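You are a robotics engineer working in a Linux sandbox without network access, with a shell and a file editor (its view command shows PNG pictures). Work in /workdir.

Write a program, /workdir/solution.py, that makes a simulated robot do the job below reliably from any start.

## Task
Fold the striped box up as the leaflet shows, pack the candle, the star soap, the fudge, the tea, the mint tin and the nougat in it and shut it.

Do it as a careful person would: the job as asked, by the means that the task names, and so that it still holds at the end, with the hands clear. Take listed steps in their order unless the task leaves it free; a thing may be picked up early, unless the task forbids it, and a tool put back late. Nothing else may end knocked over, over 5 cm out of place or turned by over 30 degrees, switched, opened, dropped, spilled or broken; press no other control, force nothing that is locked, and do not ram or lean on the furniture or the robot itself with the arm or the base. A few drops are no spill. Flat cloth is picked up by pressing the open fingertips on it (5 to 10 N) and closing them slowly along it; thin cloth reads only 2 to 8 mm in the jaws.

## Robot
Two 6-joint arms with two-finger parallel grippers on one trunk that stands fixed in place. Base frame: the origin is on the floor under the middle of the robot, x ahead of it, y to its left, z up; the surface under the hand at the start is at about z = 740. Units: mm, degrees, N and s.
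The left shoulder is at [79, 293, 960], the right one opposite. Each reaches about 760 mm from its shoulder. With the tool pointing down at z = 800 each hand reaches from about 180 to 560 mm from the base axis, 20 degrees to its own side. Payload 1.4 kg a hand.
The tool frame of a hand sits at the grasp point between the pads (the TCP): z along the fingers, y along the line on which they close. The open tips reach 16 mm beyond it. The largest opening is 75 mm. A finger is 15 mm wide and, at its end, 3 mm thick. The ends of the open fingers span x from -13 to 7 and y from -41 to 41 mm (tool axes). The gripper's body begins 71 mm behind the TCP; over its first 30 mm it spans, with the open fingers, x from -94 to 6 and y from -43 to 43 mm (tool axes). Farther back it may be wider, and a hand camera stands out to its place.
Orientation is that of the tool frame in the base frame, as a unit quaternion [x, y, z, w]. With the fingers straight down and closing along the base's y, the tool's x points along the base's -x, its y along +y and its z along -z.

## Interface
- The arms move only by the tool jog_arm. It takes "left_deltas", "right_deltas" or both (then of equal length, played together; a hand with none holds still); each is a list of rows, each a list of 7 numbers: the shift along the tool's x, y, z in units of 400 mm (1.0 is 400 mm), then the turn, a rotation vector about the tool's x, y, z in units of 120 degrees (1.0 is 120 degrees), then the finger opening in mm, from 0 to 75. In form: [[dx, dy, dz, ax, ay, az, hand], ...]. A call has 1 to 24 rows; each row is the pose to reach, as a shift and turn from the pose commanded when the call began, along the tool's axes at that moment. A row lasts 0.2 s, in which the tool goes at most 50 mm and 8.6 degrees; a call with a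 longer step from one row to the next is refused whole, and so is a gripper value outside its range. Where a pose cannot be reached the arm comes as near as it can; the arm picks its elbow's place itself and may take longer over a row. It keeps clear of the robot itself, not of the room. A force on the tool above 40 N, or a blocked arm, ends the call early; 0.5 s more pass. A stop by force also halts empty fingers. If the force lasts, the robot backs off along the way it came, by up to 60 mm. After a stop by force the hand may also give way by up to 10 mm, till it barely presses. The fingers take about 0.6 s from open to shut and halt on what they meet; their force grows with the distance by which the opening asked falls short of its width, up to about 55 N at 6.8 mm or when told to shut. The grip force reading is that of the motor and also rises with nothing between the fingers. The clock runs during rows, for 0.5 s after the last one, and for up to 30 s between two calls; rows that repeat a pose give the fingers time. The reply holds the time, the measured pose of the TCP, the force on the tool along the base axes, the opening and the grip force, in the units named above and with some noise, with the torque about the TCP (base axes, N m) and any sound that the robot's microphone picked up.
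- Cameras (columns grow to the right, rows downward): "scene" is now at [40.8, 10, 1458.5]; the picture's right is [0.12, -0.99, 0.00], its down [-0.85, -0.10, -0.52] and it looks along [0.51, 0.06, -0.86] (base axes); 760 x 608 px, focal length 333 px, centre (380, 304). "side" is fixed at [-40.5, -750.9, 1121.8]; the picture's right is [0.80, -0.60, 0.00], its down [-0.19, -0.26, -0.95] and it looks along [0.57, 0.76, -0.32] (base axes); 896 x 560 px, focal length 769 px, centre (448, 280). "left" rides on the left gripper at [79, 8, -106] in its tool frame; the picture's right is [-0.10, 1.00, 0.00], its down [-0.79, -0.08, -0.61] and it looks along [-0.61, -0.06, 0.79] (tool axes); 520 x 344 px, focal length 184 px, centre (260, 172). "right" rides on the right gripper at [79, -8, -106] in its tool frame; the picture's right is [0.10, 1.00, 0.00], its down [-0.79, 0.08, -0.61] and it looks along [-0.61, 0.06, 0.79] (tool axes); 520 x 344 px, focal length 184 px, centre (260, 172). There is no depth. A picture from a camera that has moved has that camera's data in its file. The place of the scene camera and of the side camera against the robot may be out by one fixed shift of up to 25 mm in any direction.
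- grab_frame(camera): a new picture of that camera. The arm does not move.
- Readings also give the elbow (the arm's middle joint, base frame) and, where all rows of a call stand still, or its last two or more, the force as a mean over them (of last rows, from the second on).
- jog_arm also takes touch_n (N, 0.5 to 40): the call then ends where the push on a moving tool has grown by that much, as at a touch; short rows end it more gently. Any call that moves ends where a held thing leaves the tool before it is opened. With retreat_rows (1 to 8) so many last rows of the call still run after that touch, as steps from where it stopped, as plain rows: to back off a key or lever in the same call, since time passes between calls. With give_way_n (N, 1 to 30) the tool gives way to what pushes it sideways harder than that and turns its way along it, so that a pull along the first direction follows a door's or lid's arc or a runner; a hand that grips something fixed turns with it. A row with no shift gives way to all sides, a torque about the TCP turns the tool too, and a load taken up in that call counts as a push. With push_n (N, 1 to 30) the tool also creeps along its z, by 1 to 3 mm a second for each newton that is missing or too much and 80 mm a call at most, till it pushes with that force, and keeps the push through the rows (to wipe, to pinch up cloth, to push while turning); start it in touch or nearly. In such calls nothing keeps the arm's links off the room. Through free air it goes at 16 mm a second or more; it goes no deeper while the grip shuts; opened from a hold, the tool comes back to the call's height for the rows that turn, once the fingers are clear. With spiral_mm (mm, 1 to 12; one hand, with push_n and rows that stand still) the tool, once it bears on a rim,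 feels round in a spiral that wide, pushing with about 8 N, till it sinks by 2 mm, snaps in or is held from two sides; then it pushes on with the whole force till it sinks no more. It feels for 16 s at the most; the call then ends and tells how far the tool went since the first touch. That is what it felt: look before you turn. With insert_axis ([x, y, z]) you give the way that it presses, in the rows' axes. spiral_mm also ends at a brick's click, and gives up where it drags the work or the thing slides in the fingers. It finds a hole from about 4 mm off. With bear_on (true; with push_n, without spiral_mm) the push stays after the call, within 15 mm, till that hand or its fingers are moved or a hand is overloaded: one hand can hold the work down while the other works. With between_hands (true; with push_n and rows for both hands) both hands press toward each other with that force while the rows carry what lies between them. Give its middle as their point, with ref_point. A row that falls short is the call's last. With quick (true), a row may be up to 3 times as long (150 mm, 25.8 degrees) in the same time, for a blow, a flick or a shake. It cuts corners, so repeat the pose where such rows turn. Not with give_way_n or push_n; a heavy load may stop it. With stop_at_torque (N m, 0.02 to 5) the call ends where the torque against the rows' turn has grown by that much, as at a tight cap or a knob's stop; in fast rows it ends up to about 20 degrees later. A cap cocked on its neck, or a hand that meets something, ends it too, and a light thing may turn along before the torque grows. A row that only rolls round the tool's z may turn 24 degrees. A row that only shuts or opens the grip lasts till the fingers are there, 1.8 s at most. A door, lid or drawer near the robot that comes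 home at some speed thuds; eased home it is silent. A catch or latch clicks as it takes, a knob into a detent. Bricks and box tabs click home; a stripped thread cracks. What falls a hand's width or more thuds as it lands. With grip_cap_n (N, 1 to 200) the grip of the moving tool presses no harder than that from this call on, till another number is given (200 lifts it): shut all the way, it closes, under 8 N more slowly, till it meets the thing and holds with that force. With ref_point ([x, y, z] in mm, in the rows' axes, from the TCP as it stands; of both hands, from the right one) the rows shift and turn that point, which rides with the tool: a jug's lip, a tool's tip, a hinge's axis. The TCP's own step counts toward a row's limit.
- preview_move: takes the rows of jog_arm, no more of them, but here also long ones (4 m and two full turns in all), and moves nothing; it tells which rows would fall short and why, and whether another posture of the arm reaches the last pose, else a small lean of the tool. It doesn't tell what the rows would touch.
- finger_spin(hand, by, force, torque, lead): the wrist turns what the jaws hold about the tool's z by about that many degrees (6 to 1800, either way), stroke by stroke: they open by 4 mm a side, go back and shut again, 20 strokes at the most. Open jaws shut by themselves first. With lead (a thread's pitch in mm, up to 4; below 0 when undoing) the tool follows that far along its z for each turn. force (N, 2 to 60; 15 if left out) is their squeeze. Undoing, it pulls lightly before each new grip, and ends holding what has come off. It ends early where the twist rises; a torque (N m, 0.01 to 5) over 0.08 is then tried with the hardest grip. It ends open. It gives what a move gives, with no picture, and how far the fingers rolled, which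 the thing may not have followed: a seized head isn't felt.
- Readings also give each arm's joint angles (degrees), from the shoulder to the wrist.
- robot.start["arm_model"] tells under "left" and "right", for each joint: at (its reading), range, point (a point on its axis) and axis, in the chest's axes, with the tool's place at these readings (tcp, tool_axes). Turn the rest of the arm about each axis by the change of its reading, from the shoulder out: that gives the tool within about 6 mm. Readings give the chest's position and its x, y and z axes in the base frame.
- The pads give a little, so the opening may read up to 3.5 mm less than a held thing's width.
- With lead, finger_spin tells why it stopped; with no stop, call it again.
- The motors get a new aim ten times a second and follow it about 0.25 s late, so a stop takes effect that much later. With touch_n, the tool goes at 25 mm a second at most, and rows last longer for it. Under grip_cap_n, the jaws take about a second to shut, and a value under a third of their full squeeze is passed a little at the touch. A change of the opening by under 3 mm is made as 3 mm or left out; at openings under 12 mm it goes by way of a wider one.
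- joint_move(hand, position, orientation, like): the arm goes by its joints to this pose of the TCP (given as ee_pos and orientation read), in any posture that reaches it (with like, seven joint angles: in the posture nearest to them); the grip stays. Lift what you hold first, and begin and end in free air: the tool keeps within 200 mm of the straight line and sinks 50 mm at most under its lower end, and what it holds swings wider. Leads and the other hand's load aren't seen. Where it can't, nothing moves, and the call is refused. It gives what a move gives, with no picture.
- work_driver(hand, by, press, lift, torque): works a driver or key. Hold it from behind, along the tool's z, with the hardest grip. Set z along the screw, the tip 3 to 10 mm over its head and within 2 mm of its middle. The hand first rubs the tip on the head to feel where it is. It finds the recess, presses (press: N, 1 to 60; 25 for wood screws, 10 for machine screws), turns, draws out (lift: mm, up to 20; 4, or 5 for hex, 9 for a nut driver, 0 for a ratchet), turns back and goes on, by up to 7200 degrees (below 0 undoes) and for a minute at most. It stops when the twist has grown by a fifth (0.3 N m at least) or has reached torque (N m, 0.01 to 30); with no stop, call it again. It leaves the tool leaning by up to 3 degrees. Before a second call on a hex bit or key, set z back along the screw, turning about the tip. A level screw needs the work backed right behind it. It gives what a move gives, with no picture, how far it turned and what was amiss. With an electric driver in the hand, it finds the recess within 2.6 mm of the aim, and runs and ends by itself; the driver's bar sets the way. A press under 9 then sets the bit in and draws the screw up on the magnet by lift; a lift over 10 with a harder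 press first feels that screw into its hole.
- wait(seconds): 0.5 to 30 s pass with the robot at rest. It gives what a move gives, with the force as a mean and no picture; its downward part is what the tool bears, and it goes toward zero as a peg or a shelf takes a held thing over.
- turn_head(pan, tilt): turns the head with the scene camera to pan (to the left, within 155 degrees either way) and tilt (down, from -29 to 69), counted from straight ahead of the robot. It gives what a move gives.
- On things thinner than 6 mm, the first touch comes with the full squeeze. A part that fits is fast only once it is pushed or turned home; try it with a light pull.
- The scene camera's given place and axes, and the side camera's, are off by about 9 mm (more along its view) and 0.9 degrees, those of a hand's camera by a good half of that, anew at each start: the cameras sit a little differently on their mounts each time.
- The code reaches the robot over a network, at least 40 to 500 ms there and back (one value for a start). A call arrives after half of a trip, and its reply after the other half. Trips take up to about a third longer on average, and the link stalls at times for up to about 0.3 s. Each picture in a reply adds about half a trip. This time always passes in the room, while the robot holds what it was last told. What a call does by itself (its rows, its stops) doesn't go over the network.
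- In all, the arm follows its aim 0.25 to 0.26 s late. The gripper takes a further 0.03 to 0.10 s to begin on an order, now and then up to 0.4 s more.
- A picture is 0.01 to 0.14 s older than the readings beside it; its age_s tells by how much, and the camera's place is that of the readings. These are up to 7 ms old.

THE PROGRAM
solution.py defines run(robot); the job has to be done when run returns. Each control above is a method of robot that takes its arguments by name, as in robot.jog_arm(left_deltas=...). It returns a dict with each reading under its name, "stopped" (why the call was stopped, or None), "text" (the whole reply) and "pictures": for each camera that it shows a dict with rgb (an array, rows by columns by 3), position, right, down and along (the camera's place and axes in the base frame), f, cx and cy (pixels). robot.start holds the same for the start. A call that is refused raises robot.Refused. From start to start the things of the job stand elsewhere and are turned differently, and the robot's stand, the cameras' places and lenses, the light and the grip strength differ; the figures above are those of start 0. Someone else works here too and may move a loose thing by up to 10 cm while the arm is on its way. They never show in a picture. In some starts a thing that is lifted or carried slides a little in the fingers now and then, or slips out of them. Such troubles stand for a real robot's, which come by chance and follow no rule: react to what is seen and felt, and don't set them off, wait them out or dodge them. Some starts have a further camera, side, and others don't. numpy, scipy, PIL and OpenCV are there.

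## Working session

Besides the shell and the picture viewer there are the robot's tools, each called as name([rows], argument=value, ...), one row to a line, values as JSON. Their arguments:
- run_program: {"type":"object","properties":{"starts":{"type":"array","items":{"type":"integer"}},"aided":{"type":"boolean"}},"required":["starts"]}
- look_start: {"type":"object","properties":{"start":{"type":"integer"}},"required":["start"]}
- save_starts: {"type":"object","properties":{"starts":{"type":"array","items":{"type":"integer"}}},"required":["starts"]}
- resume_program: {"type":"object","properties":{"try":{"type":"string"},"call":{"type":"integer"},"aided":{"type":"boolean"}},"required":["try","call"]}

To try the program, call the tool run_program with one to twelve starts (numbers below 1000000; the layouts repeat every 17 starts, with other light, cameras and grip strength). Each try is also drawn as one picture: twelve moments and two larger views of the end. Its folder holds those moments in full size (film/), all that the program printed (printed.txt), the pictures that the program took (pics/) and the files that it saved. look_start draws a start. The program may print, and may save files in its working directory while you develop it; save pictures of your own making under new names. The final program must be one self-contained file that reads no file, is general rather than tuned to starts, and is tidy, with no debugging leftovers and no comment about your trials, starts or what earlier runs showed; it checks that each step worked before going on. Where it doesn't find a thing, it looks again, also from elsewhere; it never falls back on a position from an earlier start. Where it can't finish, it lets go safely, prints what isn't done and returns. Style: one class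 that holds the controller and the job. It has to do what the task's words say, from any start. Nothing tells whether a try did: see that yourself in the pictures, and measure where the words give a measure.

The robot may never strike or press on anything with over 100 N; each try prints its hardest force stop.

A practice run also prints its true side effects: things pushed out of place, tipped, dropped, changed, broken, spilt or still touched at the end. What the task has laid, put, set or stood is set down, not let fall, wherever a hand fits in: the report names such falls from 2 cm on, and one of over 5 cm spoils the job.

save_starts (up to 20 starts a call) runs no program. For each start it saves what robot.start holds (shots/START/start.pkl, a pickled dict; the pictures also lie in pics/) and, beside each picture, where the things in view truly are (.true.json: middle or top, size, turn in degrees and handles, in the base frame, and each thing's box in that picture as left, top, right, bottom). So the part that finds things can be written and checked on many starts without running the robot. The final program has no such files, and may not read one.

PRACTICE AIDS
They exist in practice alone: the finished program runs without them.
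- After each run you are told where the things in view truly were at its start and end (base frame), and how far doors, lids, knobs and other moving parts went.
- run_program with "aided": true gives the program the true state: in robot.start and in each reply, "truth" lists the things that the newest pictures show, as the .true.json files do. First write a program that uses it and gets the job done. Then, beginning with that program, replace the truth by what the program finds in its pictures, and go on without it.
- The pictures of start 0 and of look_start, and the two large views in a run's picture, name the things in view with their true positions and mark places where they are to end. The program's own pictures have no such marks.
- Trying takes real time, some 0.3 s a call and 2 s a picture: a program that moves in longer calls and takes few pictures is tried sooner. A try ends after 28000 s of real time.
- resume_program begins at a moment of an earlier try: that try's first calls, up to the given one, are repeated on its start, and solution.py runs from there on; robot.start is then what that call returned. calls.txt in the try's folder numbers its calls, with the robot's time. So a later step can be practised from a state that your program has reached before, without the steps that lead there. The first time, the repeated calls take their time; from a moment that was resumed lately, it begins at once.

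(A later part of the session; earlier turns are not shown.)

```bash
cd /workdir/dev; cat sight.py
```

```text
from core import *
from scipy.optimize import least_squares

TABLE = 740.0
CARD = 1.5


def mirrored(points):
    return [(-u, v) for u, v in points[::-1]]


def symmetric(points):
    return points + mirrored(points)


def cut_blank():
    """The panels of the blank as name: (parent, point on the crease, fold axis, outline); v runs from front to lid."""
    panels = {"base": (None, (0, 0), (1, 0), symmetric([(91, -69.5), (91, 69.5)])),
              "front": ("base", (0, -69.5), (-1, 0), symmetric([(91, -121.5), (91, -69.5)])),
              "top": ("front", (0, -121.5), (-1, 0), symmetric([(88.5, -126.4), (88.5, -121.5)])),
              "inner": ("top", (0, -126.4), (-1, 0), symmetric([(85.3, -176.8), (88.5, -126.4)])),
              "back": ("base", (0, 69.5), (1, 0), symmetric([(91, 69.5), (91, 122.5)])),
              "lid": ("back", (0, 122.5), (1, 0), symmetric([(87.7, 122.5), (87.7, 254)])),
              "flap": ("lid", (0, 254), (1, 0), symmetric([(82, 254), (72, 299.3)]))}
    for s, end, way in ((1, "near", list), (-1, "far", mirrored)):
        side = end + " side"
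        panels[side] = ("base", (91 * s, 0), (0, -s), way([(91, -67.2), (143, -67.2), (143, 67.2), (91, 67.2)]))
        panels[end + " front ear"] = (side, (0, -67.2), (-1, 0), way([(92.3, -127.3), (130.5, -127.3), (141.2, -108), (141.2, -67.2), (92.3, -67.2)]))
        panels[end + " back ear"] = (side, (0, 67.2), (1, 0), way([(92.3, 67.2), (141.2, 67.2), (141.2, 103), (130.5, 124), (92.3, 124)]))
        panels[end + " wing"] = ("lid", (87.7 * s, 0), (0, -s), way([(87.7, 124.5), (103.9, 130.5), (118.4, 146), (132.5, 174.5), (132.5, 232.4), (87.7, 250)]))
    return panels


PANELS = cut_blank()


def frames(angles):
    """Where each panel lies in the frame of the box."""
    found = {"base": pose(UP * CARD / 2)}
    for name, (parent, point, axis, _) in list(PANELS.items())[1:]:
        found[name] = found[parent] @ about([*point, 0], [*axis, 0], angles.get(name, 0))
    return found


def carried(name, by):
    return name is not None and (name == by or carried(PANELS[name][0], by))


def rim(step):
    """Points along all panel edges: panel, place and outward normal, in the flat blank."""
    names, points, normals = [], [], []
    for name, (_, _, _, outline) in PANELS.items():
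        for a, b in zip(np.array(outline, float), np.roll(outline, -1, 0)):
            count = int(np.linalg.norm(b - a) / step)
            for i in range(count):
                names.append(name)
                points.append([*(a + (b - a) * (i + 0.5) / count), 0])
                normals.append(unit([b[1] - a[1], a[0] - b[0], 0]))
    return np.array(names), np.array(points), np.array(normals)


RIM = rim(5)


def covered(eye, points, placed):
    """Which lines of sight, from the eye through the points, meet a panel."""
    met = np.zeros(len(points), bool)
    for name, T in placed.items():
        start, way = apply(inv(T), eye), (points - eye) @ T[:3, :3]
        far = -start[2] / np.where(abs(way[:, 2]) < 1e-9, 1e-9, way[:, 2])
        spot = start[:2] + far[:, None] * way[:, :2]
        outline = np.array(PANELS[name][3], float)
        edge, reach = np.roll(outline, -1, 0) - outline, spot[:, None] - outline
        met |= (far > 0) & (edge[:, 0] * reach[..., 1] - edge[:, 1] * reach[..., 0] > -0.5 * np.linalg.norm(edge, axis=1)).all(1)
    return met


def project(view, C, points):
    local = (np.asarray(points, float) - C[:3, 3]) @ C[:3, :3]
    return local[..., :2] / np.maximum(local[..., 2:], 1) * view["f"] + view["centre"]


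def rays(view, C, pixels):
    flat = (np.asarray(pixels, float) - view["centre"]) / view["f"]
    return np.concatenate([flat, np.ones_like(flat[..., :1])], -1) @ C[:3, :3].T


def sample(image, pixels):
    return cv2.remap(image, np.clip(pixels, -9, 9999).astype(np.float32), None, cv2.INTER_LINEAR)


def blur(image, sigma):
    return cv2.GaussianBlur(image, (0, 0), sigma)


def level(T):
    return pose([*T[:2, 3], TABLE], rot("z", heading(T[:3, 0])))


def heading(v):
    return atan(v[1], v[0])


def nudge(x, pivot):
    return pose(pivot) @ twist(x) @ pose(-np.asarray(pivot, float))


def nominal_mount(h):
    s = 1 if h == "left" else -1
    u, _, v = np.linalg.svd([[-0.097 * s, -0.787, -0.609], [0.995, -0.077 * s, -0.06 * s], [0, -0.612, 0.791]])
    return pose([79.5, 7.77 * s, -106.3], u @ v)


class Sight(Core):
    def __init__(self, robot, model=None):
        super().__init__(robot, model)
        self.mount = {h: nominal_mount(h) for h in HANDS}
        self.head = np.eye(4)
        self.tint, self.optics = {}, {}
        self.box = None
        self.angles = dict.fromkeys(list(PANELS)[1:], 0.0)
        self.sightings, self.tips, self.stands = [], [], []
        self.errors = np.zeros(30)

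    # Pictures

    def look(self, camera):
        return self.prepare(camera, self.call("grab_frame", camera=camera)["pictures"][camera])

    def prepare(self, camera, picture):
        """Adds to a picture its colours relative to the table's, which the camera's cast doesn't change."""
        rgb = np.asarray(picture["rgb"], np.float32) + 1
        chroma = lambda image: np.log(image[..., ::2] / image[..., 1:2])
        soft, fine = chroma(blur(rgb, 2.0)), chroma(blur(rgb, 0.8))
        light = blur(rgb.mean(2), 1.5)
        if camera not in self.tint:
            green = -soft.sum(2)
            pale = (light > 80) & (soft[..., 0] < -0.02) & (soft[..., 1] < -0.01) & (green < 0.4)
            top = pale & (green > np.percentile(green[pale], 50))
            self.tint[camera] = np.median(soft[top], 0), np.median(light[top])
        tint, bright = self.tint[camera]
        soft, fine = soft - tint, fine - tint
        lit = cv2.erode((light > 0.35 * bright).astype(np.float32), np.ones((3, 3)))
        card = np.clip((soft[..., 1] - 0.45 * abs(soft[..., 0] - 0.02) - 0.035) / 0.02, -1, 1) * lit
        given = pose(picture["position"], np.c_[picture["right"], picture["down"], picture["along"]])
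        self.optics[camera] = dict(camera=camera, f=picture["f"], centre=np.array([picture["cx"], picture["cy"]]) - 0.5)
        return dict(self.optics[camera], given=given, joints={h: self.solve(h, self.reading(h)) for h in HANDS},
                    rgb=rgb, chroma=soft, lit=lit, card=card, paler=np.clip(fine[..., 1] + 0.5 * fine[..., 0], -0.05, 0.18))

    def camera(self, view):
        h = view["camera"]
        if h not in HANDS:
            return view["given"] @ self.head
        return self.true_pose(h, view["given"] @ inv(nominal_mount(h))) @ self.mount[h]

    def silhouette(self, view, C, angles):
        """The rim points that a camera sees against the background, with their pixels and outward directions.

        Walls that are seen at a glance are left out: they take on the table's colour."""
        placed = frames(angles)
        names, flat, normals = RIM
        T = np.array([placed[name] for name in names])
        points = np.einsum("nij,nj->ni", T[:, :3, :3], flat) + T[:, :3, 3]
        out, face = np.einsum("nij,nj->ni", T[:, :3, :3], normals), T[:, :3, 2]
        pixels = project(view, C, points)
        along = project(view, C, points + np.cross(face, out)) - pixels
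        across = unit(np.c_[along[:, 1], -along[:, 0]] + 1e-9)
        across *= np.sign(((project(view, C, points + out) - pixels) * across).sum(1))[:, None]
        points = points + face * CARD / 2 * np.sign(((project(view, C, points + face) - pixels) * across).sum(1))[:, None]
        keep = ((points - C[:3, 3]) @ C[:3, 2] > 30) & (abs(pixels - view["centre"]) < view["centre"] + 40).all(1)
        for gap in (2, 6):
            keep &= ~covered(C[:3, 3], C[:3, 3] + rays(view, C, pixels + gap * across), placed)
        inside = C[:3, 3] + rays(view, C, pixels - 2 * across)
        facing = lambda name, T: T[:3, 2] @ unit(C[:3, 3] - apply(T, [*np.mean(PANELS[name][3], 0), 0]))
        low, high = (-0.35, 0.15) if view["camera"] in HANDS else (-0.6, 0)
        dim = {name: T for name, T in placed.items() if abs(T[2, 2]) < 0.5 and low < facing(name, T) < high}
        keep &= covered(C[:3, 3], inside, placed) & ~covered(C[:3, 3], inside, dim) & ~np.isin(names, list(dim))
        return names[keep], points[keep], project(view, C, points[keep]), across[keep], placed

    @staticmethod
    def edges(view, pixels, across, reach):
        """How far from each pixel, along its direction, the card ends; and where that could be seen at all."""
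        spots = pixels[:, None] + across[:, None] * np.arange(-reach - 3, reach + 4)[:, None]
        step = cv2.filter2D(sample(view["paler"], spots), -1, np.array([[1, 1, 1, 0, -1, -1, -1]]) / 3)[:, 3:-3]
        clear = cv2.erode(sample(view["lit"], spots), np.ones((1, 7)))[:, 3:-3] > 0.99
        step = step * clear
        rows, best = np.arange(len(step)), np.clip((step * np.hanning(6 * reach + 1)[2 * reach:4 * reach + 1]).argmax(1), 1, 2 * reach - 1)
        before, peak, after = step[rows, best - 1], step[rows, best], step[rows, best + 1]
        shift = best - reach + np.clip(0.5 * (before - after) / np.minimum(before - 2 * peak + after, -1e-6), -1, 1)
        green = np.linalg.norm(sample(view["chroma"], spots[:, -2:-1])[:, 0], axis=1) < 0.07
        on_card = sample(view["card"], spots[:, -2:-1])[:, 0] > 0.5
        return shift, peak > 0.045, clear[:, reach] & (green | on_card)

    def fit(self, view, C, angles, spread, free=None, pivot=(0, 0, 0), reaches=(14, 9, 6, 4, 3, 3)):
        """Fits the camera's pose in the box's frame, and the free angles, to the outline of the card."""
        free = free or {}
        x, weight = np.zeros(6 + len(free)), np.diag(1 / np.square([*spread, *free.values()]))
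        result = dict(C=C, angles=angles, guess=angles, share=0, count=0, sigma=dict(free), information=np.zeros((6, 6)))
        for reach in reaches:
            seen, now = nudge(x, pivot) @ C, {**angles, **{name: angles[name] + x[6 + i] for i, name in enumerate(free)}}
            names, points, pixels, across, placed = self.silhouette(view, seen, now)
            if len(points) < 10:
                return result
            shift, found, open_to_view = self.edges(view, pixels, across, reach)
            local = (points - seen[:3, 3]) @ seen[:3, :3]
            slope = np.c_[across, -(across * local[:, :2]).sum(1) / local[:, 2]] * view["f"] / local[:, 2:] @ seen[:3, :3].T
            J = [-slope, -np.radians(np.cross(points - pivot - x[:3], slope))]
            for name in free:
                _, point, axis, _ = PANELS[name]
                sweep = np.cross(placed[name][:3, :3] @ [*axis, 0], points - apply(placed[name], [*point, 0]))
                J.append((np.radians((sweep * slope).sum(1)) * [carried(other, name) for other in names])[:, None])
            J, scale, change = np.hstack(J), max(reach / 4, 0.7), np.zeros_like(x)
            for _ in range(6):
                miss = shift - J @ change
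                trust = found / (scale ** 2 + miss ** 2) / 4
                information = J.T @ (J * trust[:, None])
                change = np.linalg.solve(information + weight, J.T @ (trust * shift) - weight @ x)
            x = x + change
        good = found & (abs(miss) < 1.5)
        sigma = np.sqrt(np.diag(np.linalg.inv(information + weight)))
        return dict(C=nudge(x, pivot) @ C, angles={**angles, **{name: angles[name] + x[6 + i] for i, name in enumerate(free)}}, guess=angles,
                    share=(good & open_to_view).sum() / max(open_to_view.sum(), 1), count=good.sum(),
                    sigma=dict(zip(free, sigma[6:])), information=information[:6, :6], doubt=sigma[:6])

    def search(self, view, C, angles, radius, turn, step=8):
        """Slides and turns the box over the table to where the picture shows card inside its outline and none outside."""
        _, points, pixels, across, _ = self.silhouette(view, C, angles)
        if len(points) < 10:
            return C
        depth = ((points - C[:3, 3]) @ C[:3, 2])[:, None]
        pick = slice(None, None, len(points) // 120 + 1)
        inside, outside = ((C[:3, 3] + rays(view, C, pixels + gap * across * view["f"] / depth) * depth)[pick] for gap in (-step, step))
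        line = np.arange(-(radius // step), radius // step + 1) * step
        shifts = np.stack([*np.meshgrid(line, line), np.zeros((len(line),) * 2)], -1).reshape(-1, 1, 3)
        best = -np.inf, C
        for angle in np.arange(-(turn // 3), turn // 3 + 1) * 3:
            R = rot("z", angle)
            score = sum(sign * sample(view["card"], project(view, C, ring @ R.T + shifts)).sum(1) for sign, ring in ((1, inside), (-1, outside)))
            score = score - 0.02 * (np.linalg.norm(shifts[:, 0], axis=1) + abs(angle))
            if score.max() > best[0]:
                best = score.max(), inv(pose(shifts[score.argmax(), 0], R)) @ C
        return best[1]

    def from_above(self, view, image, corner, size, z=TABLE, scale=2):
        """A map of a level plane: rows along x and columns along y from the corner, so many mm a cell."""
        x, y = np.meshgrid(*(c + scale * np.arange(s // scale) for c, s in zip(corner, size)), indexing="ij")
        return sample(image, project(view, self.camera(view), np.dstack([x, y, np.full(x.shape, z)])))

    def find_card(self, view):
        """The best fit of the box, as it is folded now, anywhere on the table; or None."""
        corner = np.array([80, -700])
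        card = cv2.morphologyEx((self.from_above(view, view["card"], corner, (800, 1100)) > 0).astype(np.uint8), cv2.MORPH_OPEN, np.ones((7, 7)))
        count, _, stats, middles = cv2.connectedComponentsWithStats(card)
        if count < 2:
            return None
        middle, fits = corner + 2 * middles[1 + stats[1:, 4].argmax()][::-1], []
        for yaw in range(0, 360, 45):
            guess = pose([*middle, TABLE], rot("z", yaw)) @ pose(-self.card_points().mean(0) * V)
            C = self.search(view, inv(guess) @ self.camera(view), self.angles, 64, 24)
            fits.append(self.fit(view, C, self.angles, (15, 15, 8, 1, 1, 4), reaches=(8, 5, 3, 3)))
        best = max(fits, key=lambda fit: fit["count"])
        return best if best["share"] > 0.7 and best["count"] > 90 else None

    # Calibration

    def note_fingertips(self, view):
        h = view["camera"]
        for side in (-1, 1):
            tip = np.array([5.8, side * (self.state[h + "_width"] / 2 + 1.4), 16])
            left, top = (project(view, self.mount[h], tip) - 16).astype(int)
            patch = cv2.resize(view["rgb"][top:top + 46, left:left + 32].mean(2), None, fx=4, fy=4, interpolation=cv2.INTER_CUBIC)
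            dark, bright = np.percentile(patch[-24:], 5), np.median(patch[:40])
            labels = cv2.connectedComponents((patch < (dark + bright) / 2).astype(np.uint8))[1]
            if bright - dark > 50 and labels[-1].any():
                rows, columns = np.nonzero(labels == np.bincount(labels[-1])[1:].argmax() + 1)
                if rows.min() > 0:
                    apex = np.array([left, top]) + np.array([columns[rows < rows.min() + 4].mean() + 0.5, rows.min()]) / 4 - 0.5
                    self.tips.append((h, tip, (apex - view["centre"]) / view["f"]))

    def note_sighting(self, view, fit):
        loose = np.diag(np.square([0.7, 0.7, 0.5, 0.12, 0.12, 0.15]))
        root = np.linalg.cholesky(np.linalg.inv(np.linalg.inv(fit["information"] + 1e-4 * np.eye(6)) + loose)).T
        self.sightings.append((dict(camera=view["camera"], given=view["given"]), len(self.stands) - 1, fit["C"], root))

    def adopt(self, errors):
        self.errors = errors
        for h, part in zip(HANDS, errors[:24].reshape(2, 12)):
            self.offset[h], self.mount[h] = part[:6], nominal_mount(h) @ twist(part[6:])
        self.head = twist(errors[24:])

    def adjust(self):
        """Finds the joint offsets, the cameras' seats and the blank's stands that agree best with all sightings."""
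        usual = np.array([3, 3, 3, 3, 3, 3, 5, 5, 5, 0.6, 0.6, 0.6] * 2 + [12, 12, 12, 0.9, 0.9, 0.9])
        stand = lambda x, i: self.stands[i] @ twist([*x[30 + 3 * i:32 + 3 * i], 0, 0, 0, x[32 + 3 * i]])

        def misses(x):
            self.adopt(x[:30])
            rows = [x[:30] / usual, x[30:] / 200]
            for view, i, C, root in self.sightings:
                D = inv(stand(x, i)) @ self.camera(view) @ inv(C)
                rows.append(root @ np.r_[D[:3, 3], np.degrees(cv2.Rodrigues(D[:3, :3])[0].ravel())])
            for h, tip, seen in self.tips:
                local = apply(inv(self.mount[h]), tip)
                rows.append((local[:2] / local[2] - seen) * 250)
            return np.concatenate(rows)

        before = {h: self.command(h, self.goal[h])[0] for h in HANDS}
        x = least_squares(misses, np.r_[self.errors, np.zeros(3 * len(self.stands))], loss="soft_l1", f_scale=2, max_nfev=12).x
        self.adopt(x[:30])
        self.stands = [stand(x, i) for i in range(len(self.stands))]
        self.box = self.stands[-1]
        self.goal = {h: self.true_pose(h, before[h]) for h in HANDS}
```

```bash
cd /workdir/dev; sed -n 1,270p setup.py
```

```text
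from sight import *
from itertools import product
from scipy.ndimage import distance_transform_edt
from scipy.sparse import coo_matrix
from scipy.sparse.csgraph import dijkstra
from scipy.spatial import KDTree

MAP_CORNER, MAP_SIZE, MAP_CELL = np.array([0, -800]), (900, 1500), 3
PARKED = {"left": (280, 280, 980), "right": (250, -520, 980)}
BOARD = 9.0
MIDDLE = np.array([0.0, 60.0, 0.0])
FEET = [(u, v, 0) for u in (-65, 65) for v in (-60, 60)]
SIGN = {"near": 1, "far": -1, "front": -1, "back": 1}
# Balls that fill a hand.
BALLS = np.array([(-5, 0, 8, 13), (-12, 0, -30, 24), (-26, 0, -72, 39), (-59, 0, -80, 49), (80, 0, -120, 26), (35, 0, -128, 12), (-48, 0, -130, 36)], float)


def towards(degrees):
    return np.array([cos(degrees), sin(degrees), 0])


def wrap(degrees):
    return (degrees + 180) % 360 - 180


def stance(camera, lean=0, way=0):
    """Fingers down with the camera at a heading, then leaned so that the fingers point towards another heading."""
    return rot(towards(way - 90), lean) @ aim(-UP, towards(camera))


def tipped(degrees):
    """Tips the box forward over the foot of its front wall."""
    return about([0, -70.25, 0], U, degrees)


def cheapest_ways(toll, start, spacing):
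    """For each cell of a grid of tolls: the least cost of getting there from the start, and the cell before it on that way."""
    cells, links = np.arange(toll.size).reshape(toll.shape), []
    for step in list(product((-1, 0, 1), repeat=3))[:13]:
        a, b = (cells[tuple(slice(max(way * k, 0), n + min(way * k, 0)) for k, n in zip(step, toll.shape))].ravel() for way in (1, -1))
        links.append((np.linalg.norm(np.multiply(step, spacing)) * (toll.flat[a] + toll.flat[b]) / 2, a, b))
    costs, a, b = map(np.concatenate, zip(*links))
    return dijkstra(coo_matrix((costs, (a, b)), (toll.size,) * 2), False, start, True)


def disc(radius):
    return cv2.getStructuringElement(cv2.MORPH_ELLIPSE, (2 * radius + 1,) * 2)


class Setup(Sight):
    def __init__(self, robot):
        super().__init__(robot)
        self.free = self.clear = np.full((1, 1), 999.0)
        self.edge = self.board = None
        self.treats = {}

    # Free moves

    def hull(self, h, q, width=40):
        """The middles of the balls that outline an arm at these joint angles."""
        C, joints, axes = self.chain(h, q)
        link = lambda j, x, z: pose(joints[..., j, :], np.stack([x, cross(z, x), z], -1))
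        neck, forearm = (link(j, axes[..., j, :], unit(joints[..., j, :] - joints[..., j - 1, :])) for j in (4, 3))
        links = C, C @ pose(V * width / 2), C @ pose(-V * width / 2), neck, forearm
        return np.concatenate([apply(T, np.array(balls)[:, :3]) for T, balls in zip(links, HULL)], -2)

    def body_gap(self, points, radii=0):
        """How far the nearest of the points, or of balls round them, is from the robot's base plate and shoulders."""
        plate = np.linalg.norm(np.maximum(points[..., ::2] - (164, 868), 0), axis=-1)
        shoulder = np.linalg.norm(abs(points) - self.arm["left"]["base"] - UP * np.minimum(points[..., 2:] - 960, 17), axis=-1) - 65
        return (np.minimum(plate, shoulder) - radii).min(-1)

    def reachable(self, h, T, margin=3, width=75):
        """Whether a hand can take a pose, and press if that is on the table, with its arm clear of the robot and of the leaning leaflet."""
        C, q = self.command(h, T, -20 * UP * (apply(T, TIP)[..., 2:] < TABLE + 5))
        balls = self.hull(h, q, width)
        mast = np.linalg.norm(apply(C, self.arm[h]["wrist"])[..., :2], axis=-1)
        room = self.room(balls - 0.5 * (balls[..., 2:] - TABLE) * U, self.clear, HULL_RADII)
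        return (self.margin(h, q) > margin) & (self.body_gap(balls, HULL_RADII) > margin + 2 + self.caution["body"]) & (mast > 180) & (room > margin - 3)

    def gap(self, left, right, widths=(40, 40)):
        """How much room there is between the two arms with the hands at these poses: as they truly stand, and as the robot reckons."""
        gaps = []
        for joints, margin in (self.solve, 3), (lambda h, T: self.command(h, T)[1], 5):
            a, b = (self.hull(h, joints(h, T), width) for h, T, width in zip(HANDS, (left, right), widths))
            squares = dot(a, a) + np.swapaxes(dot(b, b), -1, -2) - 2 * a @ np.swapaxes(b, -1, -2)
            gaps.append((np.sqrt(abs(squares)) - HULL_RADII[:, None] - HULL_RADII).min((-1, -2)) - margin)
        return np.minimum(*gaps) - self.caution["other arm"]

    def gap_at(self, h, T, width=0):
        """The room between the arms if one hand goes to a pose, and opens this far."""
        hands, widths = {**self.goal, h: T}, {**self.grip, h: max(self.grip[h], width)}
        return self.gap(*map(hands.get, HANDS), [*map(widths.get, HANDS)])

    def card_cloud(self):
        return KDTree(np.zeros((1, 3)) if self.box is None else apply(self.box, self.card_points((1, 0.7, 0.4))))

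    def leeway(self, h, T, card, width=0):
        """How far a hand at this pose is from the card and from the other arm."""
        radii = BALLS[:, 3] + (BALLS[:, 2] > -30) * max(self.grip[h], width) * 0.3
        return np.minimum((card.query(apply(T, BALLS[:, :3]))[0] - radii).min(-1), self.gap_at(h, T, width))

    def swing(self, h, T, grip=None, rest=1):
        """Takes a hand to a true pose by its joints, bending the way till it goes round the box and the other arm."""
        card, width = self.card_cloud(), grip or 0
        ends = [(apply(end, TIP), self.leeway(h, end, card, width) - 3) for end in (self.goal[h], T)]
        floor = min(TABLE + 65, ends[0][0][2] - 10, ends[1][0][2] - 10)
        chance, share = np.random.default_rng(0), np.linspace(0, 1, 31)[:, None]
        trials = np.linspace(self.solve(h, self.goal[h]), self.solve(h, T), 31)[None]
        for spread in np.tile((4, 9, 20), 14):
            paths = self.chain(h, trials)[0]
            tips = apply(paths, TIP)
            wanted = np.min([np.minimum(least + 0.2 * np.linalg.norm(tips - end, axis=-1), 20) for end, least in ends], 0)
            lack = np.max([wanted - self.leeway(h, paths, card, width), floor - tips[..., 2], 40 * ~self.reachable(h, paths, 1, max(self.grip[h], width))], 0)[:, 1:-1]
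            strides = abs(np.diff(trials, axis=1)).max(-1)
            best = (np.square(lack).sum(1) + 0.1 * np.square(strides).sum(1)).argmin()
            if lack[best].max() < 2:
                break
            bumps = np.sin(np.pi * share ** chance.uniform(0.45, 1, (12, 1, 1)))
            trials = trials[best] + np.r_[[0 * share], bumps, bumps[:, ::-1]] * chance.normal(0, spread, (25, 1, 6))
        if lack[best].max() > 2: self.say("tight swing", h, -lack[best].max(), ends[0][1], ends[1][1])
        stops = np.nonzero(np.diff(np.r_[0, np.cumsum(strides[best]) // 6][:-1]))[0] + 1
        self.move(h, [*paths[best, stops], T], grip, step=47, turn=8.3, rest=rest)

    def rise(self, h, height, **options):
        lift = TABLE + height - apply(self.goal[h], TIP)[2]
        if lift > 1:
            self.move(h, pose(UP * lift) @ self.goal[h], **options)

    def park(self, h):
        if np.linalg.norm(self.goal[h][:3, 3] - PARKED[h]) > 60:
            self.rise(h, 85)
            self.swing(h, pose(PARKED[h], DOWN), rest=0)

    def clear_hands(self):
        for h in HANDS:
            self.park(h)

    def go(self, h, path, **options):
        """A move in the frame of the box."""
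        return self.move(h, [self.box @ T for T in ([path] if isinstance(path, np.ndarray) else path)], **options)

    def here(self, h):
        return inv(self.box) @ self.goal[h]

    def tip(self, h):
        return apply(self.hand(h), TIP)

    def approach(self, h, T, height=85, grip=None):
        """Brings a hand high over a pose that is given in the frame of the box."""
        self.rise(h, height)
        self.swing(h, self.box @ pose(UP * max(height - apply(T, TIP)[2], 0)) @ T, grip=grip)

    def press(self, h, T, force, **options):
        """Sets the fingertips down with a force, correcting the height by how far the hand really sinks."""
        self.move(h, T, step=15)
        for _ in range(9):
            self.move(h, T, force=-UP * force, rest=1, **options)
            gap = max(self.tip(h)[2] - apply(T, TIP)[2] + 0.15 * force, (self.force(h)[2] - force - 7) / 2.3)
            if abs(gap) < 1.2:
                break
            T = pose(UP * gap) @ T
        return T

    def hold_down(self, h, T, force, height=85):
        self.approach(h, T, height, grip=0)
        return self.press(h, self.box @ T, force)

    def let_up(self, h, height=85):
        self.move(h, [self.hand(h), pose(UP * 8) @ self.hand(h)], force=[self.load[h] * UP, 0 * UP])
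        self.rise(h, height)

    def withdraw(self, h, height=85):
        """After a stop: draws the hand back along its fingers while it opens, and takes it up."""
        self.move(h, self.goal[h] @ pose([0, 0, -30]), grip=[min(self.grip[h] + 20, 75)], step=6, grip_cap_n=200)
        self.rise(h, height)

    def back_off(self, h):
        """Takes a hand a little way up, to where it has most room."""
        shifts = 45 * unit([(x, y, 1) for x, y in product((0, -1, 1, -3, 3), repeat=2)])
        ends = pose(shifts) @ self.goal[h]
        self.move(h, ends[(np.minimum(self.gap_at(h, ends), 30) + 20 * self.reachable(h, ends, 0, self.grip[h]) + 0.2 * shifts[:, 2]).argmax()])

    def grasp(self, name, spot, fingers, camera, angles=(), tilt=0):
        """The pose that pinches a panel with the fingertips at a spot; spot and directions are those of the flat blank."""
        T = frames({**self.angles, **dict(angles)})[name]
        return T @ place([*spot, 0], rot("z", tilt) @ aim(fingers, camera), (-3.5, 0, 16))

    def pinch(self, h, T, height=85, opening=40, force=25):
        """Brings the open fingers down along themselves over a panel, and shuts them on it."""
        before = T @ pose([0, 0, -30])
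        self.approach(h, before, height, grip=opening)
        self.go(h, [before, T], step=15, rest=1)
        self.go(h, T, grip=0, rest=4, grip_cap_n=force)
        self.rep("pinched", h)
        self.check_card(h)

    def check_card(self, h):
        if not 0.4 < self.state[h + "_width"] < 9 or self.state[h + "_grasp_force"] < 4:
            raise Trouble(f"the {h} hand has no hold on the card")

    def release(self, h, height=85, opening=20):
        self.move(h, self.goal[h], grip=opening, rest=2, grip_cap_n=200)
        self.move(h, self.goal[h] @ pose([0, 0, -30]), step=15)
        self.rise(h, height, rest=1)

    # Finding the box

    def survey(self):
        """With both arms out of the way, finds the flat blank and charts the table."""
        self.clear_hands()
        for pan, tilt in (-10, 60), (-25, 55), (10, 55):
            if abs(np.subtract(self.state["head pan, tilt"], (pan, tilt))).max() > 2:
                self.call("turn_head", pan=pan, tilt=tilt)
            view = self.look("scene")
            fit = self.find_card(view)
            if fit:
                self.box = level(self.camera(view) @ inv(fit["C"]))
                self.stands.append(self.box)
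                self.note_sighting(view, fit)
                self.chart(view)
                return view
        raise Trouble("the flat box wasn't found")

    def holds_front(self):
        _, v, z = apply(self.here("left"), TIP)
        return 3 < self.state["left_width"] < 12 and abs(v + 67) < 25 and z < 50

    def locate(self, h, free=None, loose=12, states=(), least=0.6):
        """Updates the box's place, and the free angles, from a picture; states are further guesses at the angles."""
        view = self.look(h)
        C = inv(self.box) @ self.camera(view)
        pivot = apply(inv(self.box), self.tip(h)) * [1, 1, 0] if h in HANDS else np.zeros(3)
        flat = self.box[2, 2] > 0.99
        spread = (loose, loose, 1, 0.3, 0.3, loose / 4) if flat else (loose,) * 3 + (loose / 3,) * 3
        asked, free = free or {}, {name: 3 for name, angle in self.angles.items() if abs(angle) > 4} | (free or {})
        states = states or [{name: self.angles[name] + way * doubt} for name, doubt in asked.items() if doubt > 7 for way in (-1, 1)]
        guesses = [self.angles] + [self.angles | state for state in states]
        fits = [self.fit(view, C, angles, spread, free, pivot, (22, 14, 9, 6, 4, 3, 3)) for angles in guesses]
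        for enough, radius, turn in (0.85, 48, 9), (0.72, 128, 30):
            if flat and not self.holds_front() and max(fit["share"] * (fit["count"] > 24) for fit in fits) < enough:
                farther = [self.fit(view, self.search(view, C, angles, radius, turn), angles, spread, free, pivot) for angles in guesses]
                fits += [fit for fit in farther if fit["share"] > (0.78 if h in HANDS else 0.6)]
        fit = max(fits, key=lambda fit: fit["count"] * fit["share"] ** 2 + 3 * (fit["guess"] is self.angles))
        moved = C @ inv(fit["C"])
        self.say("  see", h, f"{fit['share']:.2f}", fit["count"], apply(moved, pivot) - pivot, f"{heading(moved[:3, 0]):.1f}",
                 *(f"{self.short(k)} {self.angles[k]:.0f}>{fit['angles'][k]:.0f}~{fit['sigma'][k]:.0f}({self.tang().get(k, 999):.0f})" for k in asked))
        if fit["share"] < least or fit["count"] < 25:
            return None
        self.box = level(self.box @ moved) if flat else self.box @ moved
        self.angles = {name: fit["angles" if fit["sigma"].get(name, 0) < 5 else "guess"][name] for name in self.angles}
        return fit

    def calibrate(self, posts):
        """Looks at the flat blank from several hand poses; the arms' readings are some degrees off until then."""
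        for _ in range(3):
            kept, tips, errors = len(self.sightings), len(self.tips), self.errors
            for h, (x, y, z, *turn) in posts:
                T = place([x, y, TABLE + z], stance(*turn))
                if self.reachable(h, T):
                    self.sight_from(h, T)
            before = self.box
            self.survey()
            self.say("calibrated", len(self.sightings) - kept - 1, "of", len(posts), (inv(before) @ self.box)[:2, 3], self.errors[:6], self.errors[12:18])
            if steps(before, self.box, 12, 3) == 1:
                return
            del self.sightings[kept:-1], self.tips[tips:]
            self.adopt(errors)
            self.adjust()
        raise Trouble("the flat box doesn't lie still")
```

```bash
cd /workdir/dev; sed -n 271,525p setup.py
```

```text
    def sight_from(self, h, T):
        self.park(HANDS[h == "left"])
        self.swing(h, T, grip=75, rest=2)
        view = self.look(h)
        known = any(seen["camera"] == h for seen, *_ in self.sightings)
        C = self.search(view, inv(self.box) @ self.camera(view), {}, 48 if known else 96, 6 if known else 12)
        fit = self.fit(view, C, {}, (30, 30, 20, 5, 5, 5), reaches=(20, 14, 9, 6, 4, 3, 3))
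        if fit["share"] > 0.8 and fit["count"] > 50:
            self.note_fingertips(view)
            self.note_sighting(view, fit)
            self.adjust()

    def find_box(self, states=()):
        """With both arms out of the way, finds the box again, and the angles that it may have near one of these states."""
        self.clear_hands()
        names = [name for state in states for name in state]
        fit = self.locate("scene", dict.fromkeys(names, 15), 15, states)
        if not fit or fit["share"] < 0.72:
            view = self.look("scene")
            if elsewhere := self.find_card(view):
                self.box = level(self.camera(view) @ inv(elsewhere["C"]))
                fit = self.locate("scene", dict.fromkeys(names, 15), 15, states)
        if fit and not names:
            return
        card = self.card_cloud()
        views = [place([u, v, z], stance(camera, lean, 90)) for z, lean in ((130, 0), (140, 25), (190, 0)) for camera in (0, 60, -60, 130, -130)
                 for u, v in ((30, 0), (90, 60), (-30, 60), (30, -90))]
        views = [T for T in views if self.leeway("right", self.box @ T, card, 75) > 35 and self.way("right", [[T]])]
        if views:
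            self.approach("right", max(views, key=lambda T: self.shown(T, states or [{}])), grip=75)
            doubts = {name: 2 + 1.5 * fit["sigma"][name] if fit else 15 for name in names}
            fit = self.locate("right", doubts, 12, [state for state in states if min(map(doubts.get, state)) > 9]) or fit
        if not fit:
            raise Trouble("the box wasn't found")

    def shown(self, T, states):
        """How much of the card's outline the right hand's camera sees from a pose, over its fingers; the states' panels count most."""
        outlines = [self.silhouette(self.optics["right"], T @ self.mount["right"], self.angles | state) for state in states]
        return sum((np.isin(names, list(state)) + 0.1) @ (pixels[:, 1] < 200) for state, (names, _, pixels, *_) in zip(states, outlines))

    def find_again(self, states=()):
        if any(abs(angle) > 10 for angle in self.angles.values()):
            self.find_box(states)
        else:
            self.survey()

    # Room on the table

    def chart(self, view):
        """Maps the table's front edge, the distance from all that stands on it (free) and from all but the board (clear)."""
        chroma, lit = (self.from_above(view, image, MAP_CORNER, MAP_SIZE, scale=MAP_CELL) for image in (view["chroma"], self.beside_arms(view)))
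        table = ((np.linalg.norm(chroma, axis=2) < 0.06) & (lit > 0.5)).astype(np.uint8)
        table = cv2.morphologyEx(table, cv2.MORPH_OPEN, disc(1))
        card, board = np.zeros_like(table), np.zeros_like(table)
        for *_, outline in PANELS.values():
            cv2.fillPoly(card, [self.cells(apply(self.box, np.c_[outline, np.zeros(len(outline))]))[:, ::-1]], 1)
        taken = ((table == 0) & (cv2.dilate(card, disc(4)) == 0) & (lit > 0.5)).astype(np.uint8)
        wood = (chroma[..., 0] - chroma[..., 1] > 0.2) & (lit > 0.5)
        columns = np.arange(*self.cells([(0, -600), (0, 400)])[:, 1])
        first = table.argmax(0)[columns]
        bare = (first > 0) & (cv2.dilate(card, disc(7))[first, columns] == 0)
        self.edge = MAP_CORNER[0] + MAP_CELL * np.percentile(first[bare], 20)
        for mask in taken, wood:
            mask[:self.cells([(self.edge + 12, 0)])[0, 0]] = 0
        self.board = self.find_board(wood)
        cv2.fillPoly(board, [self.cells(self.board)[:, ::-1]], 1)
        taken = cv2.morphologyEx(cv2.morphologyEx(taken, cv2.MORPH_OPEN, disc(2)), cv2.MORPH_CLOSE, disc(4)) & (1 - cv2.dilate(board, disc(9)))
        self.free, self.clear = (MAP_CELL * np.float32(distance_transform_edt(1 - mask) - distance_transform_edt(mask)) for mask in (taken | board, taken))

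    def beside_arms(self, view):
        """Where a picture is lit and shows neither arm."""
        C, lit = self.camera(view), view["lit"].copy()
        for h in HANDS:
            joints = self.chain(h, view["joints"][h])[1]
            for point in np.linspace(joints[:-1], joints[1:], 12).reshape(-1, 3):
                cv2.circle(lit, project(view, C, point).astype(int), int(75 * view["f"] / max((point - C[:3, 3]) @ C[:3, 2], 100)), 0, -1)
        return lit

    @staticmethod
    def find_board(wood):
        """The corners of the board that the treats lie on."""
        wood = cv2.morphologyEx(cv2.morphologyEx(wood.astype(np.uint8), cv2.MORPH_OPEN, disc(1)), cv2.MORPH_CLOSE, disc(3))
        boxes = [cv2.minAreaRect(outline) for outline in cv2.findContours(wood, cv2.RETR_EXTERNAL, cv2.CHAIN_APPROX_SIMPLE)[0]]
        if not boxes:
            raise Trouble("the board wasn't found")
        best = min(boxes, key=lambda box: np.linalg.norm(np.sort(box[1]) * MAP_CELL - (145, 245)))
        return MAP_CORNER + MAP_CELL * cv2.boxPoints(best)[:, ::-1]

    @staticmethod
    def cells(points):
        return np.round((np.asarray(points)[..., :2] - MAP_CORNER) / MAP_CELL).astype(np.int32)

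    def room(self, points, chart, radii=0):
        """How far the nearest of the points, or of balls round them, is from what a chart shows."""
        cells = np.clip(self.cells(points), 0, np.array(chart.shape) - 1)
        return (chart[cells[..., 0], cells[..., 1]] - radii).min(-1)

    def card_points(self, shares=(1,)):
        """Points of the box as it is folded now: along the panels' rims, and at these shares of the way there from their middles."""
        names, points = RIM[0][::3], RIM[1][::3]
        return np.concatenate([apply(T, share * points[names == name] + (1 - share) * np.r_[np.mean(PANELS[name][3], 0), 0])
                               for name, T in frames(self.angles).items() for share in shares if name in names])

    def box_room(self, stands):
        """How far the box is from other things and from the robot at these stands, which are all tipped alike.

        Its high parts pass over the board; its flat ones pass under the robot's base plate, till the lid is about to be lifted."""
        points = self.card_points()
        height, rooms = apply(stands[0], points)[:, 2] - TABLE, []
        raised = (height > 15) | (self.angles["near back ear"] > 45)
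        for part in np.array_split(stands, len(stands) // 2000 + 1):
            moved = apply(part, points)
            room = np.minimum(self.room(moved[:, height < 38], self.free), self.room(moved, self.clear))
            rooms.append(np.minimum(room, self.body_gap(moved[:, raised] + 4 * U)) if raised.any() else room)
        return np.concatenate(rooms)

    # Moving the box

    def choose(self, stands, h, paths, beside=None, margin=2):
        """For each stand of the box, the first of these ways that a hand can go, beside the other at a pose; or -1."""
        choice = np.full(len(stands), -1)
        for i, path in enumerate(paths):
            heights = [apply(T, TIP)[2] for T in (path[0], path[-1])]
            above = [pose(UP * (85 - z)) @ T if z < 70 else T @ pose([0, 0, -40]) for T, z in zip((path[0], path[-1]), heights)]
            good = np.nonzero(choice < 0)[0]
            for T in path[::-3] + path[:1] + above:
                good = good[self.reachable(h, stands[good] @ T, margin)]
                if beside is not None:
                    good = good[self.gap(*(stands[good] @ (T if hand == h else beside) for hand in HANDS)) > margin - 2]
            choice[good] = i
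        return choice

    def way(self, h, paths, beside=None):
        """The first of these ways, given in the frame of the box, that the hand can go now; or None."""
        choice, = self.choose(self.box[None], h, paths, beside)
        return None if choice < 0 else paths[choice]

    def ways_here(self, needs, pads):
        """One way for each need, if the box stands well for them all; else None."""
        if apply(self.box, pads)[:, 0].min() > self.edge and self.box_room(self.box[None])[0] > 1:
            found = [self.way(*need) for need in needs]
            return None if any(path is None for path in found) else found

    def route(self, needs, pads, hold, turn=180, tilt=0, wish=None):
        """Stands that take the box, with a hand's hold on it and clear of other things, to a good place for the needs."""
        middle, yaws = apply(self.box, MIDDLE), heading(self.box[:3, 0]) + np.arange(-turn, turn + 1, 10)
        counts = [np.arange(min(low - at, 0) // 10 - 1, max(high - at, 0) // 10 + 2) for at, low, high in zip(middle, (250, -420), (550, -30))]
        spots = np.stack(np.meshgrid(middle[0] + 10 * counts[0], middle[1] + 10 * counts[1], TABLE, indexing="ij"), -1)
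        grid = pose(spots, np.array([rot("z", yaw) for yaw in yaws])) @ pose(-MIDDLE) @ tipped(tilt)
        shape, stands = grid.shape[:3], grid.reshape(-1, 4, 4)
        start = np.ravel_multi_index((*(int(-count[0]) for count in counts), turn // 10), shape)
        room, places = self.box_room(stands), apply(stands, MIDDLE)
        held = room > min(room[start], 0) - 10
        held[held] = self.choose(stands[held], *hold) >= 0
        toll = 1 + 2 * np.maximum(10 - room, 0) + 60 * ~held + np.maximum(self.edge + 30 - places[:, 0], 0)
        cost, before = cheapest_ways(toll.reshape(shape), start, (10, 10, 20))
        good = held & (room > 4) & (apply(stands, pads)[..., 0].min(1) > self.edge + 3)
        for need in needs:
            good[good] = self.choose(stands[good], *need, margin=3) >= 0
        if not good.any():
            raise Cramped("there is no place for the box where the hands can work on it")
        slack = distance_transform_edt(good.reshape(shape), (10, 10, 15)).ravel()
        cost += 14 * np.maximum(25 - slack, 0) + abs(wrap(atan(stands[:, 1, 0], stands[:, 0, 0]) - 180))
        if wish is not None:
            cost += 3 * np.linalg.norm(places[:, :2] - wish, axis=1)
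        cost[start] += 100
        cells = [np.where(good, cost, np.inf).argmin()]
        while cells[0] != start:
            cells.insert(0, before[cells[0]])
        self.say("route", middle[:2], yaws[turn // 10], places[cells[-1], :2], heading(stands[cells[-1], :3, 0]), "n", good.sum(), "slack", slack[cells[-1]], "toll", toll[cells].max(), len(cells))
        return stands[cells]

    def side_holds(self, coming=None):
        """The right hand's holds on the sides that are up, and on one that is about to be."""
        ends = [end for end in ("near", "far") if self.angles[end + " side"] > 50 or end == coming]
        return [[self.grasp(end + " side", (SIGN[end] * 126, 0), -SIGN[end] * U, camera * V, {end + " side": max(self.angles[end + " side"], 60) + lead})]
                for lead in (0, 12, 24) for end in ends for camera in (1, -1)]

    def bring(self, needs, pads=(), wish=None):
        """Sees to it that the box stands where the hands can go their ways, and returns one way for each need.

        A need is a hand with ways to choose from; pads are points of the box that have to be over the table."""
        pads = np.array([*FEET, *pads])
        for count in range(7):
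            if (count > 2 or wish is None or np.linalg.norm(apply(self.box, MIDDLE)[:2] - wish) < 25) and (found := self.ways_here(needs, pads)):
                return found
            holds = self.side_holds()
            if not holds:
                wish = self.slide(needs, pads, wish, min(18 + 4 * count, 26))
            elif self.angles["front"] < 20 and self.choose(self.box[None], "right", holds, margin=3)[0] < 0:
                self.slide([("right", holds)], FEET)
            else:
                self.carry(holds, self.route(needs, pads, ("right", holds)))
        raise Trouble("the box couldn't be brought to its place")

    def longest_hold(self, holds, stands):
        """The hold of the right hand that takes the box farthest along these stands, and the stands that it does for."""
        counts = [np.r_[self.choose(stands, "right", [hold], margin=0), -1].argmin() for hold in holds]
        if max(counts) < min(len(stands), 2):
            raise Trouble("the box is out of reach")
        return holds[np.argmax(counts)][0], stands[:max(counts)]

    def slide(self, needs, pads, wish=None, most=18):
        """Slides the blank with a fingertip, harder where the board lies on its edge, and returns where it is meant to go."""
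        reach = heading(self.box[:3, 3] - self.arm["right"]["base"]) - heading(self.box[:3, 0])
        holds = [[place([*spot, CARD], stance(reach + camera, lean, reach))] for lean in (0, 15, 28, 40)
                 for spot in ((0, 50), (50, 50), (-50, 50), (0, 150), (0, -40)) for camera in (180, 90, 270)
                 if apply(self.box, [*spot, 0])[0] > self.edge + 30]
        route = self.route(needs, pads, ("right", holds), 0, 0, wish)
        T, stands = self.longest_hold(holds, route)
        outline = self.board.astype(np.float32)
        under = max(cv2.pointPolygonTest(outline, tuple(point[:2]), True) for point in apply(self.box, self.card_points())) > -6
        force = most if under else 14
        self.park("left")
        if under:
            self.pin_board()
        T = inv(self.box) @ self.hold_down("right", T, force, 60)
        for i in range(1, len(stands), 3):
            pull = force * (0.4 * unit(stands[i, :3, 3] - stands[i - 1, :3, 3]) - UP)
            self.move("right", stands[i:i + 3] @ T, force=[pull] * len(stands[i:i + 3]), rest=1)
            self.rep("sliding")
            T = pose(UP * np.clip((self.force("right")[2] - force) / 4, -1, 3)) @ T
        self.let_up("right", 60)
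        if under:
            self.let_up("left")
        self.find_again()
        return apply(route[-1], MIDDLE)[:2]

    def pin_board(self):
        """Holds the board down between two treats, at the end that is farthest from the blank under its edge."""
        self.park("right")
        known, middle = self.note_treats("scene"), self.board.mean(0)
        end = max((self.board + np.roll(self.board, 1, 0)) / 2, key=lambda end: np.linalg.norm(end - middle) + 0.1 * np.linalg.norm(end - self.box[:2, 3]))
        along = heading(end - middle)
        spot = np.r_[end, TABLE + BOARD] - 24 * towards(along)
        outward = heading(spot - self.arm["left"]["base"])
        T = self.way("left", [[inv(self.box) @ place(spot, stance(along + turn, lean, outward), (-3.5, 0, 16))] for lean in (0, 10, 20, 30) for turn in (0, 180)])
        if not T:
            raise Trouble("the board can't be held")
        self.approach("left", T[0], 70, grip=0)
        shifts = [find.foot - known[name].foot for name, find in self.note_treats("left").items() if name in known]
        self.say("pin", spot, shifts)
        self.press("left", pose(np.median(shifts or [0 * UP], 0) * [1, 1, 0]) @ self.box @ T[0], 10)
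        self.rep("pinned", "left")

    def carry(self, holds, stands):
        """Pinches an upright side and takes the box as far along the stands as that one hold allows."""
        T, stands = self.longest_hold(holds, stands)
        self.park("left")
        self.pinch("right", T, opening=50)
        self.move("right", stands @ T, rest=2)
        self.box = stands[-1]
        self.release("right", 100)
        self.locate("right", loose=10)
```

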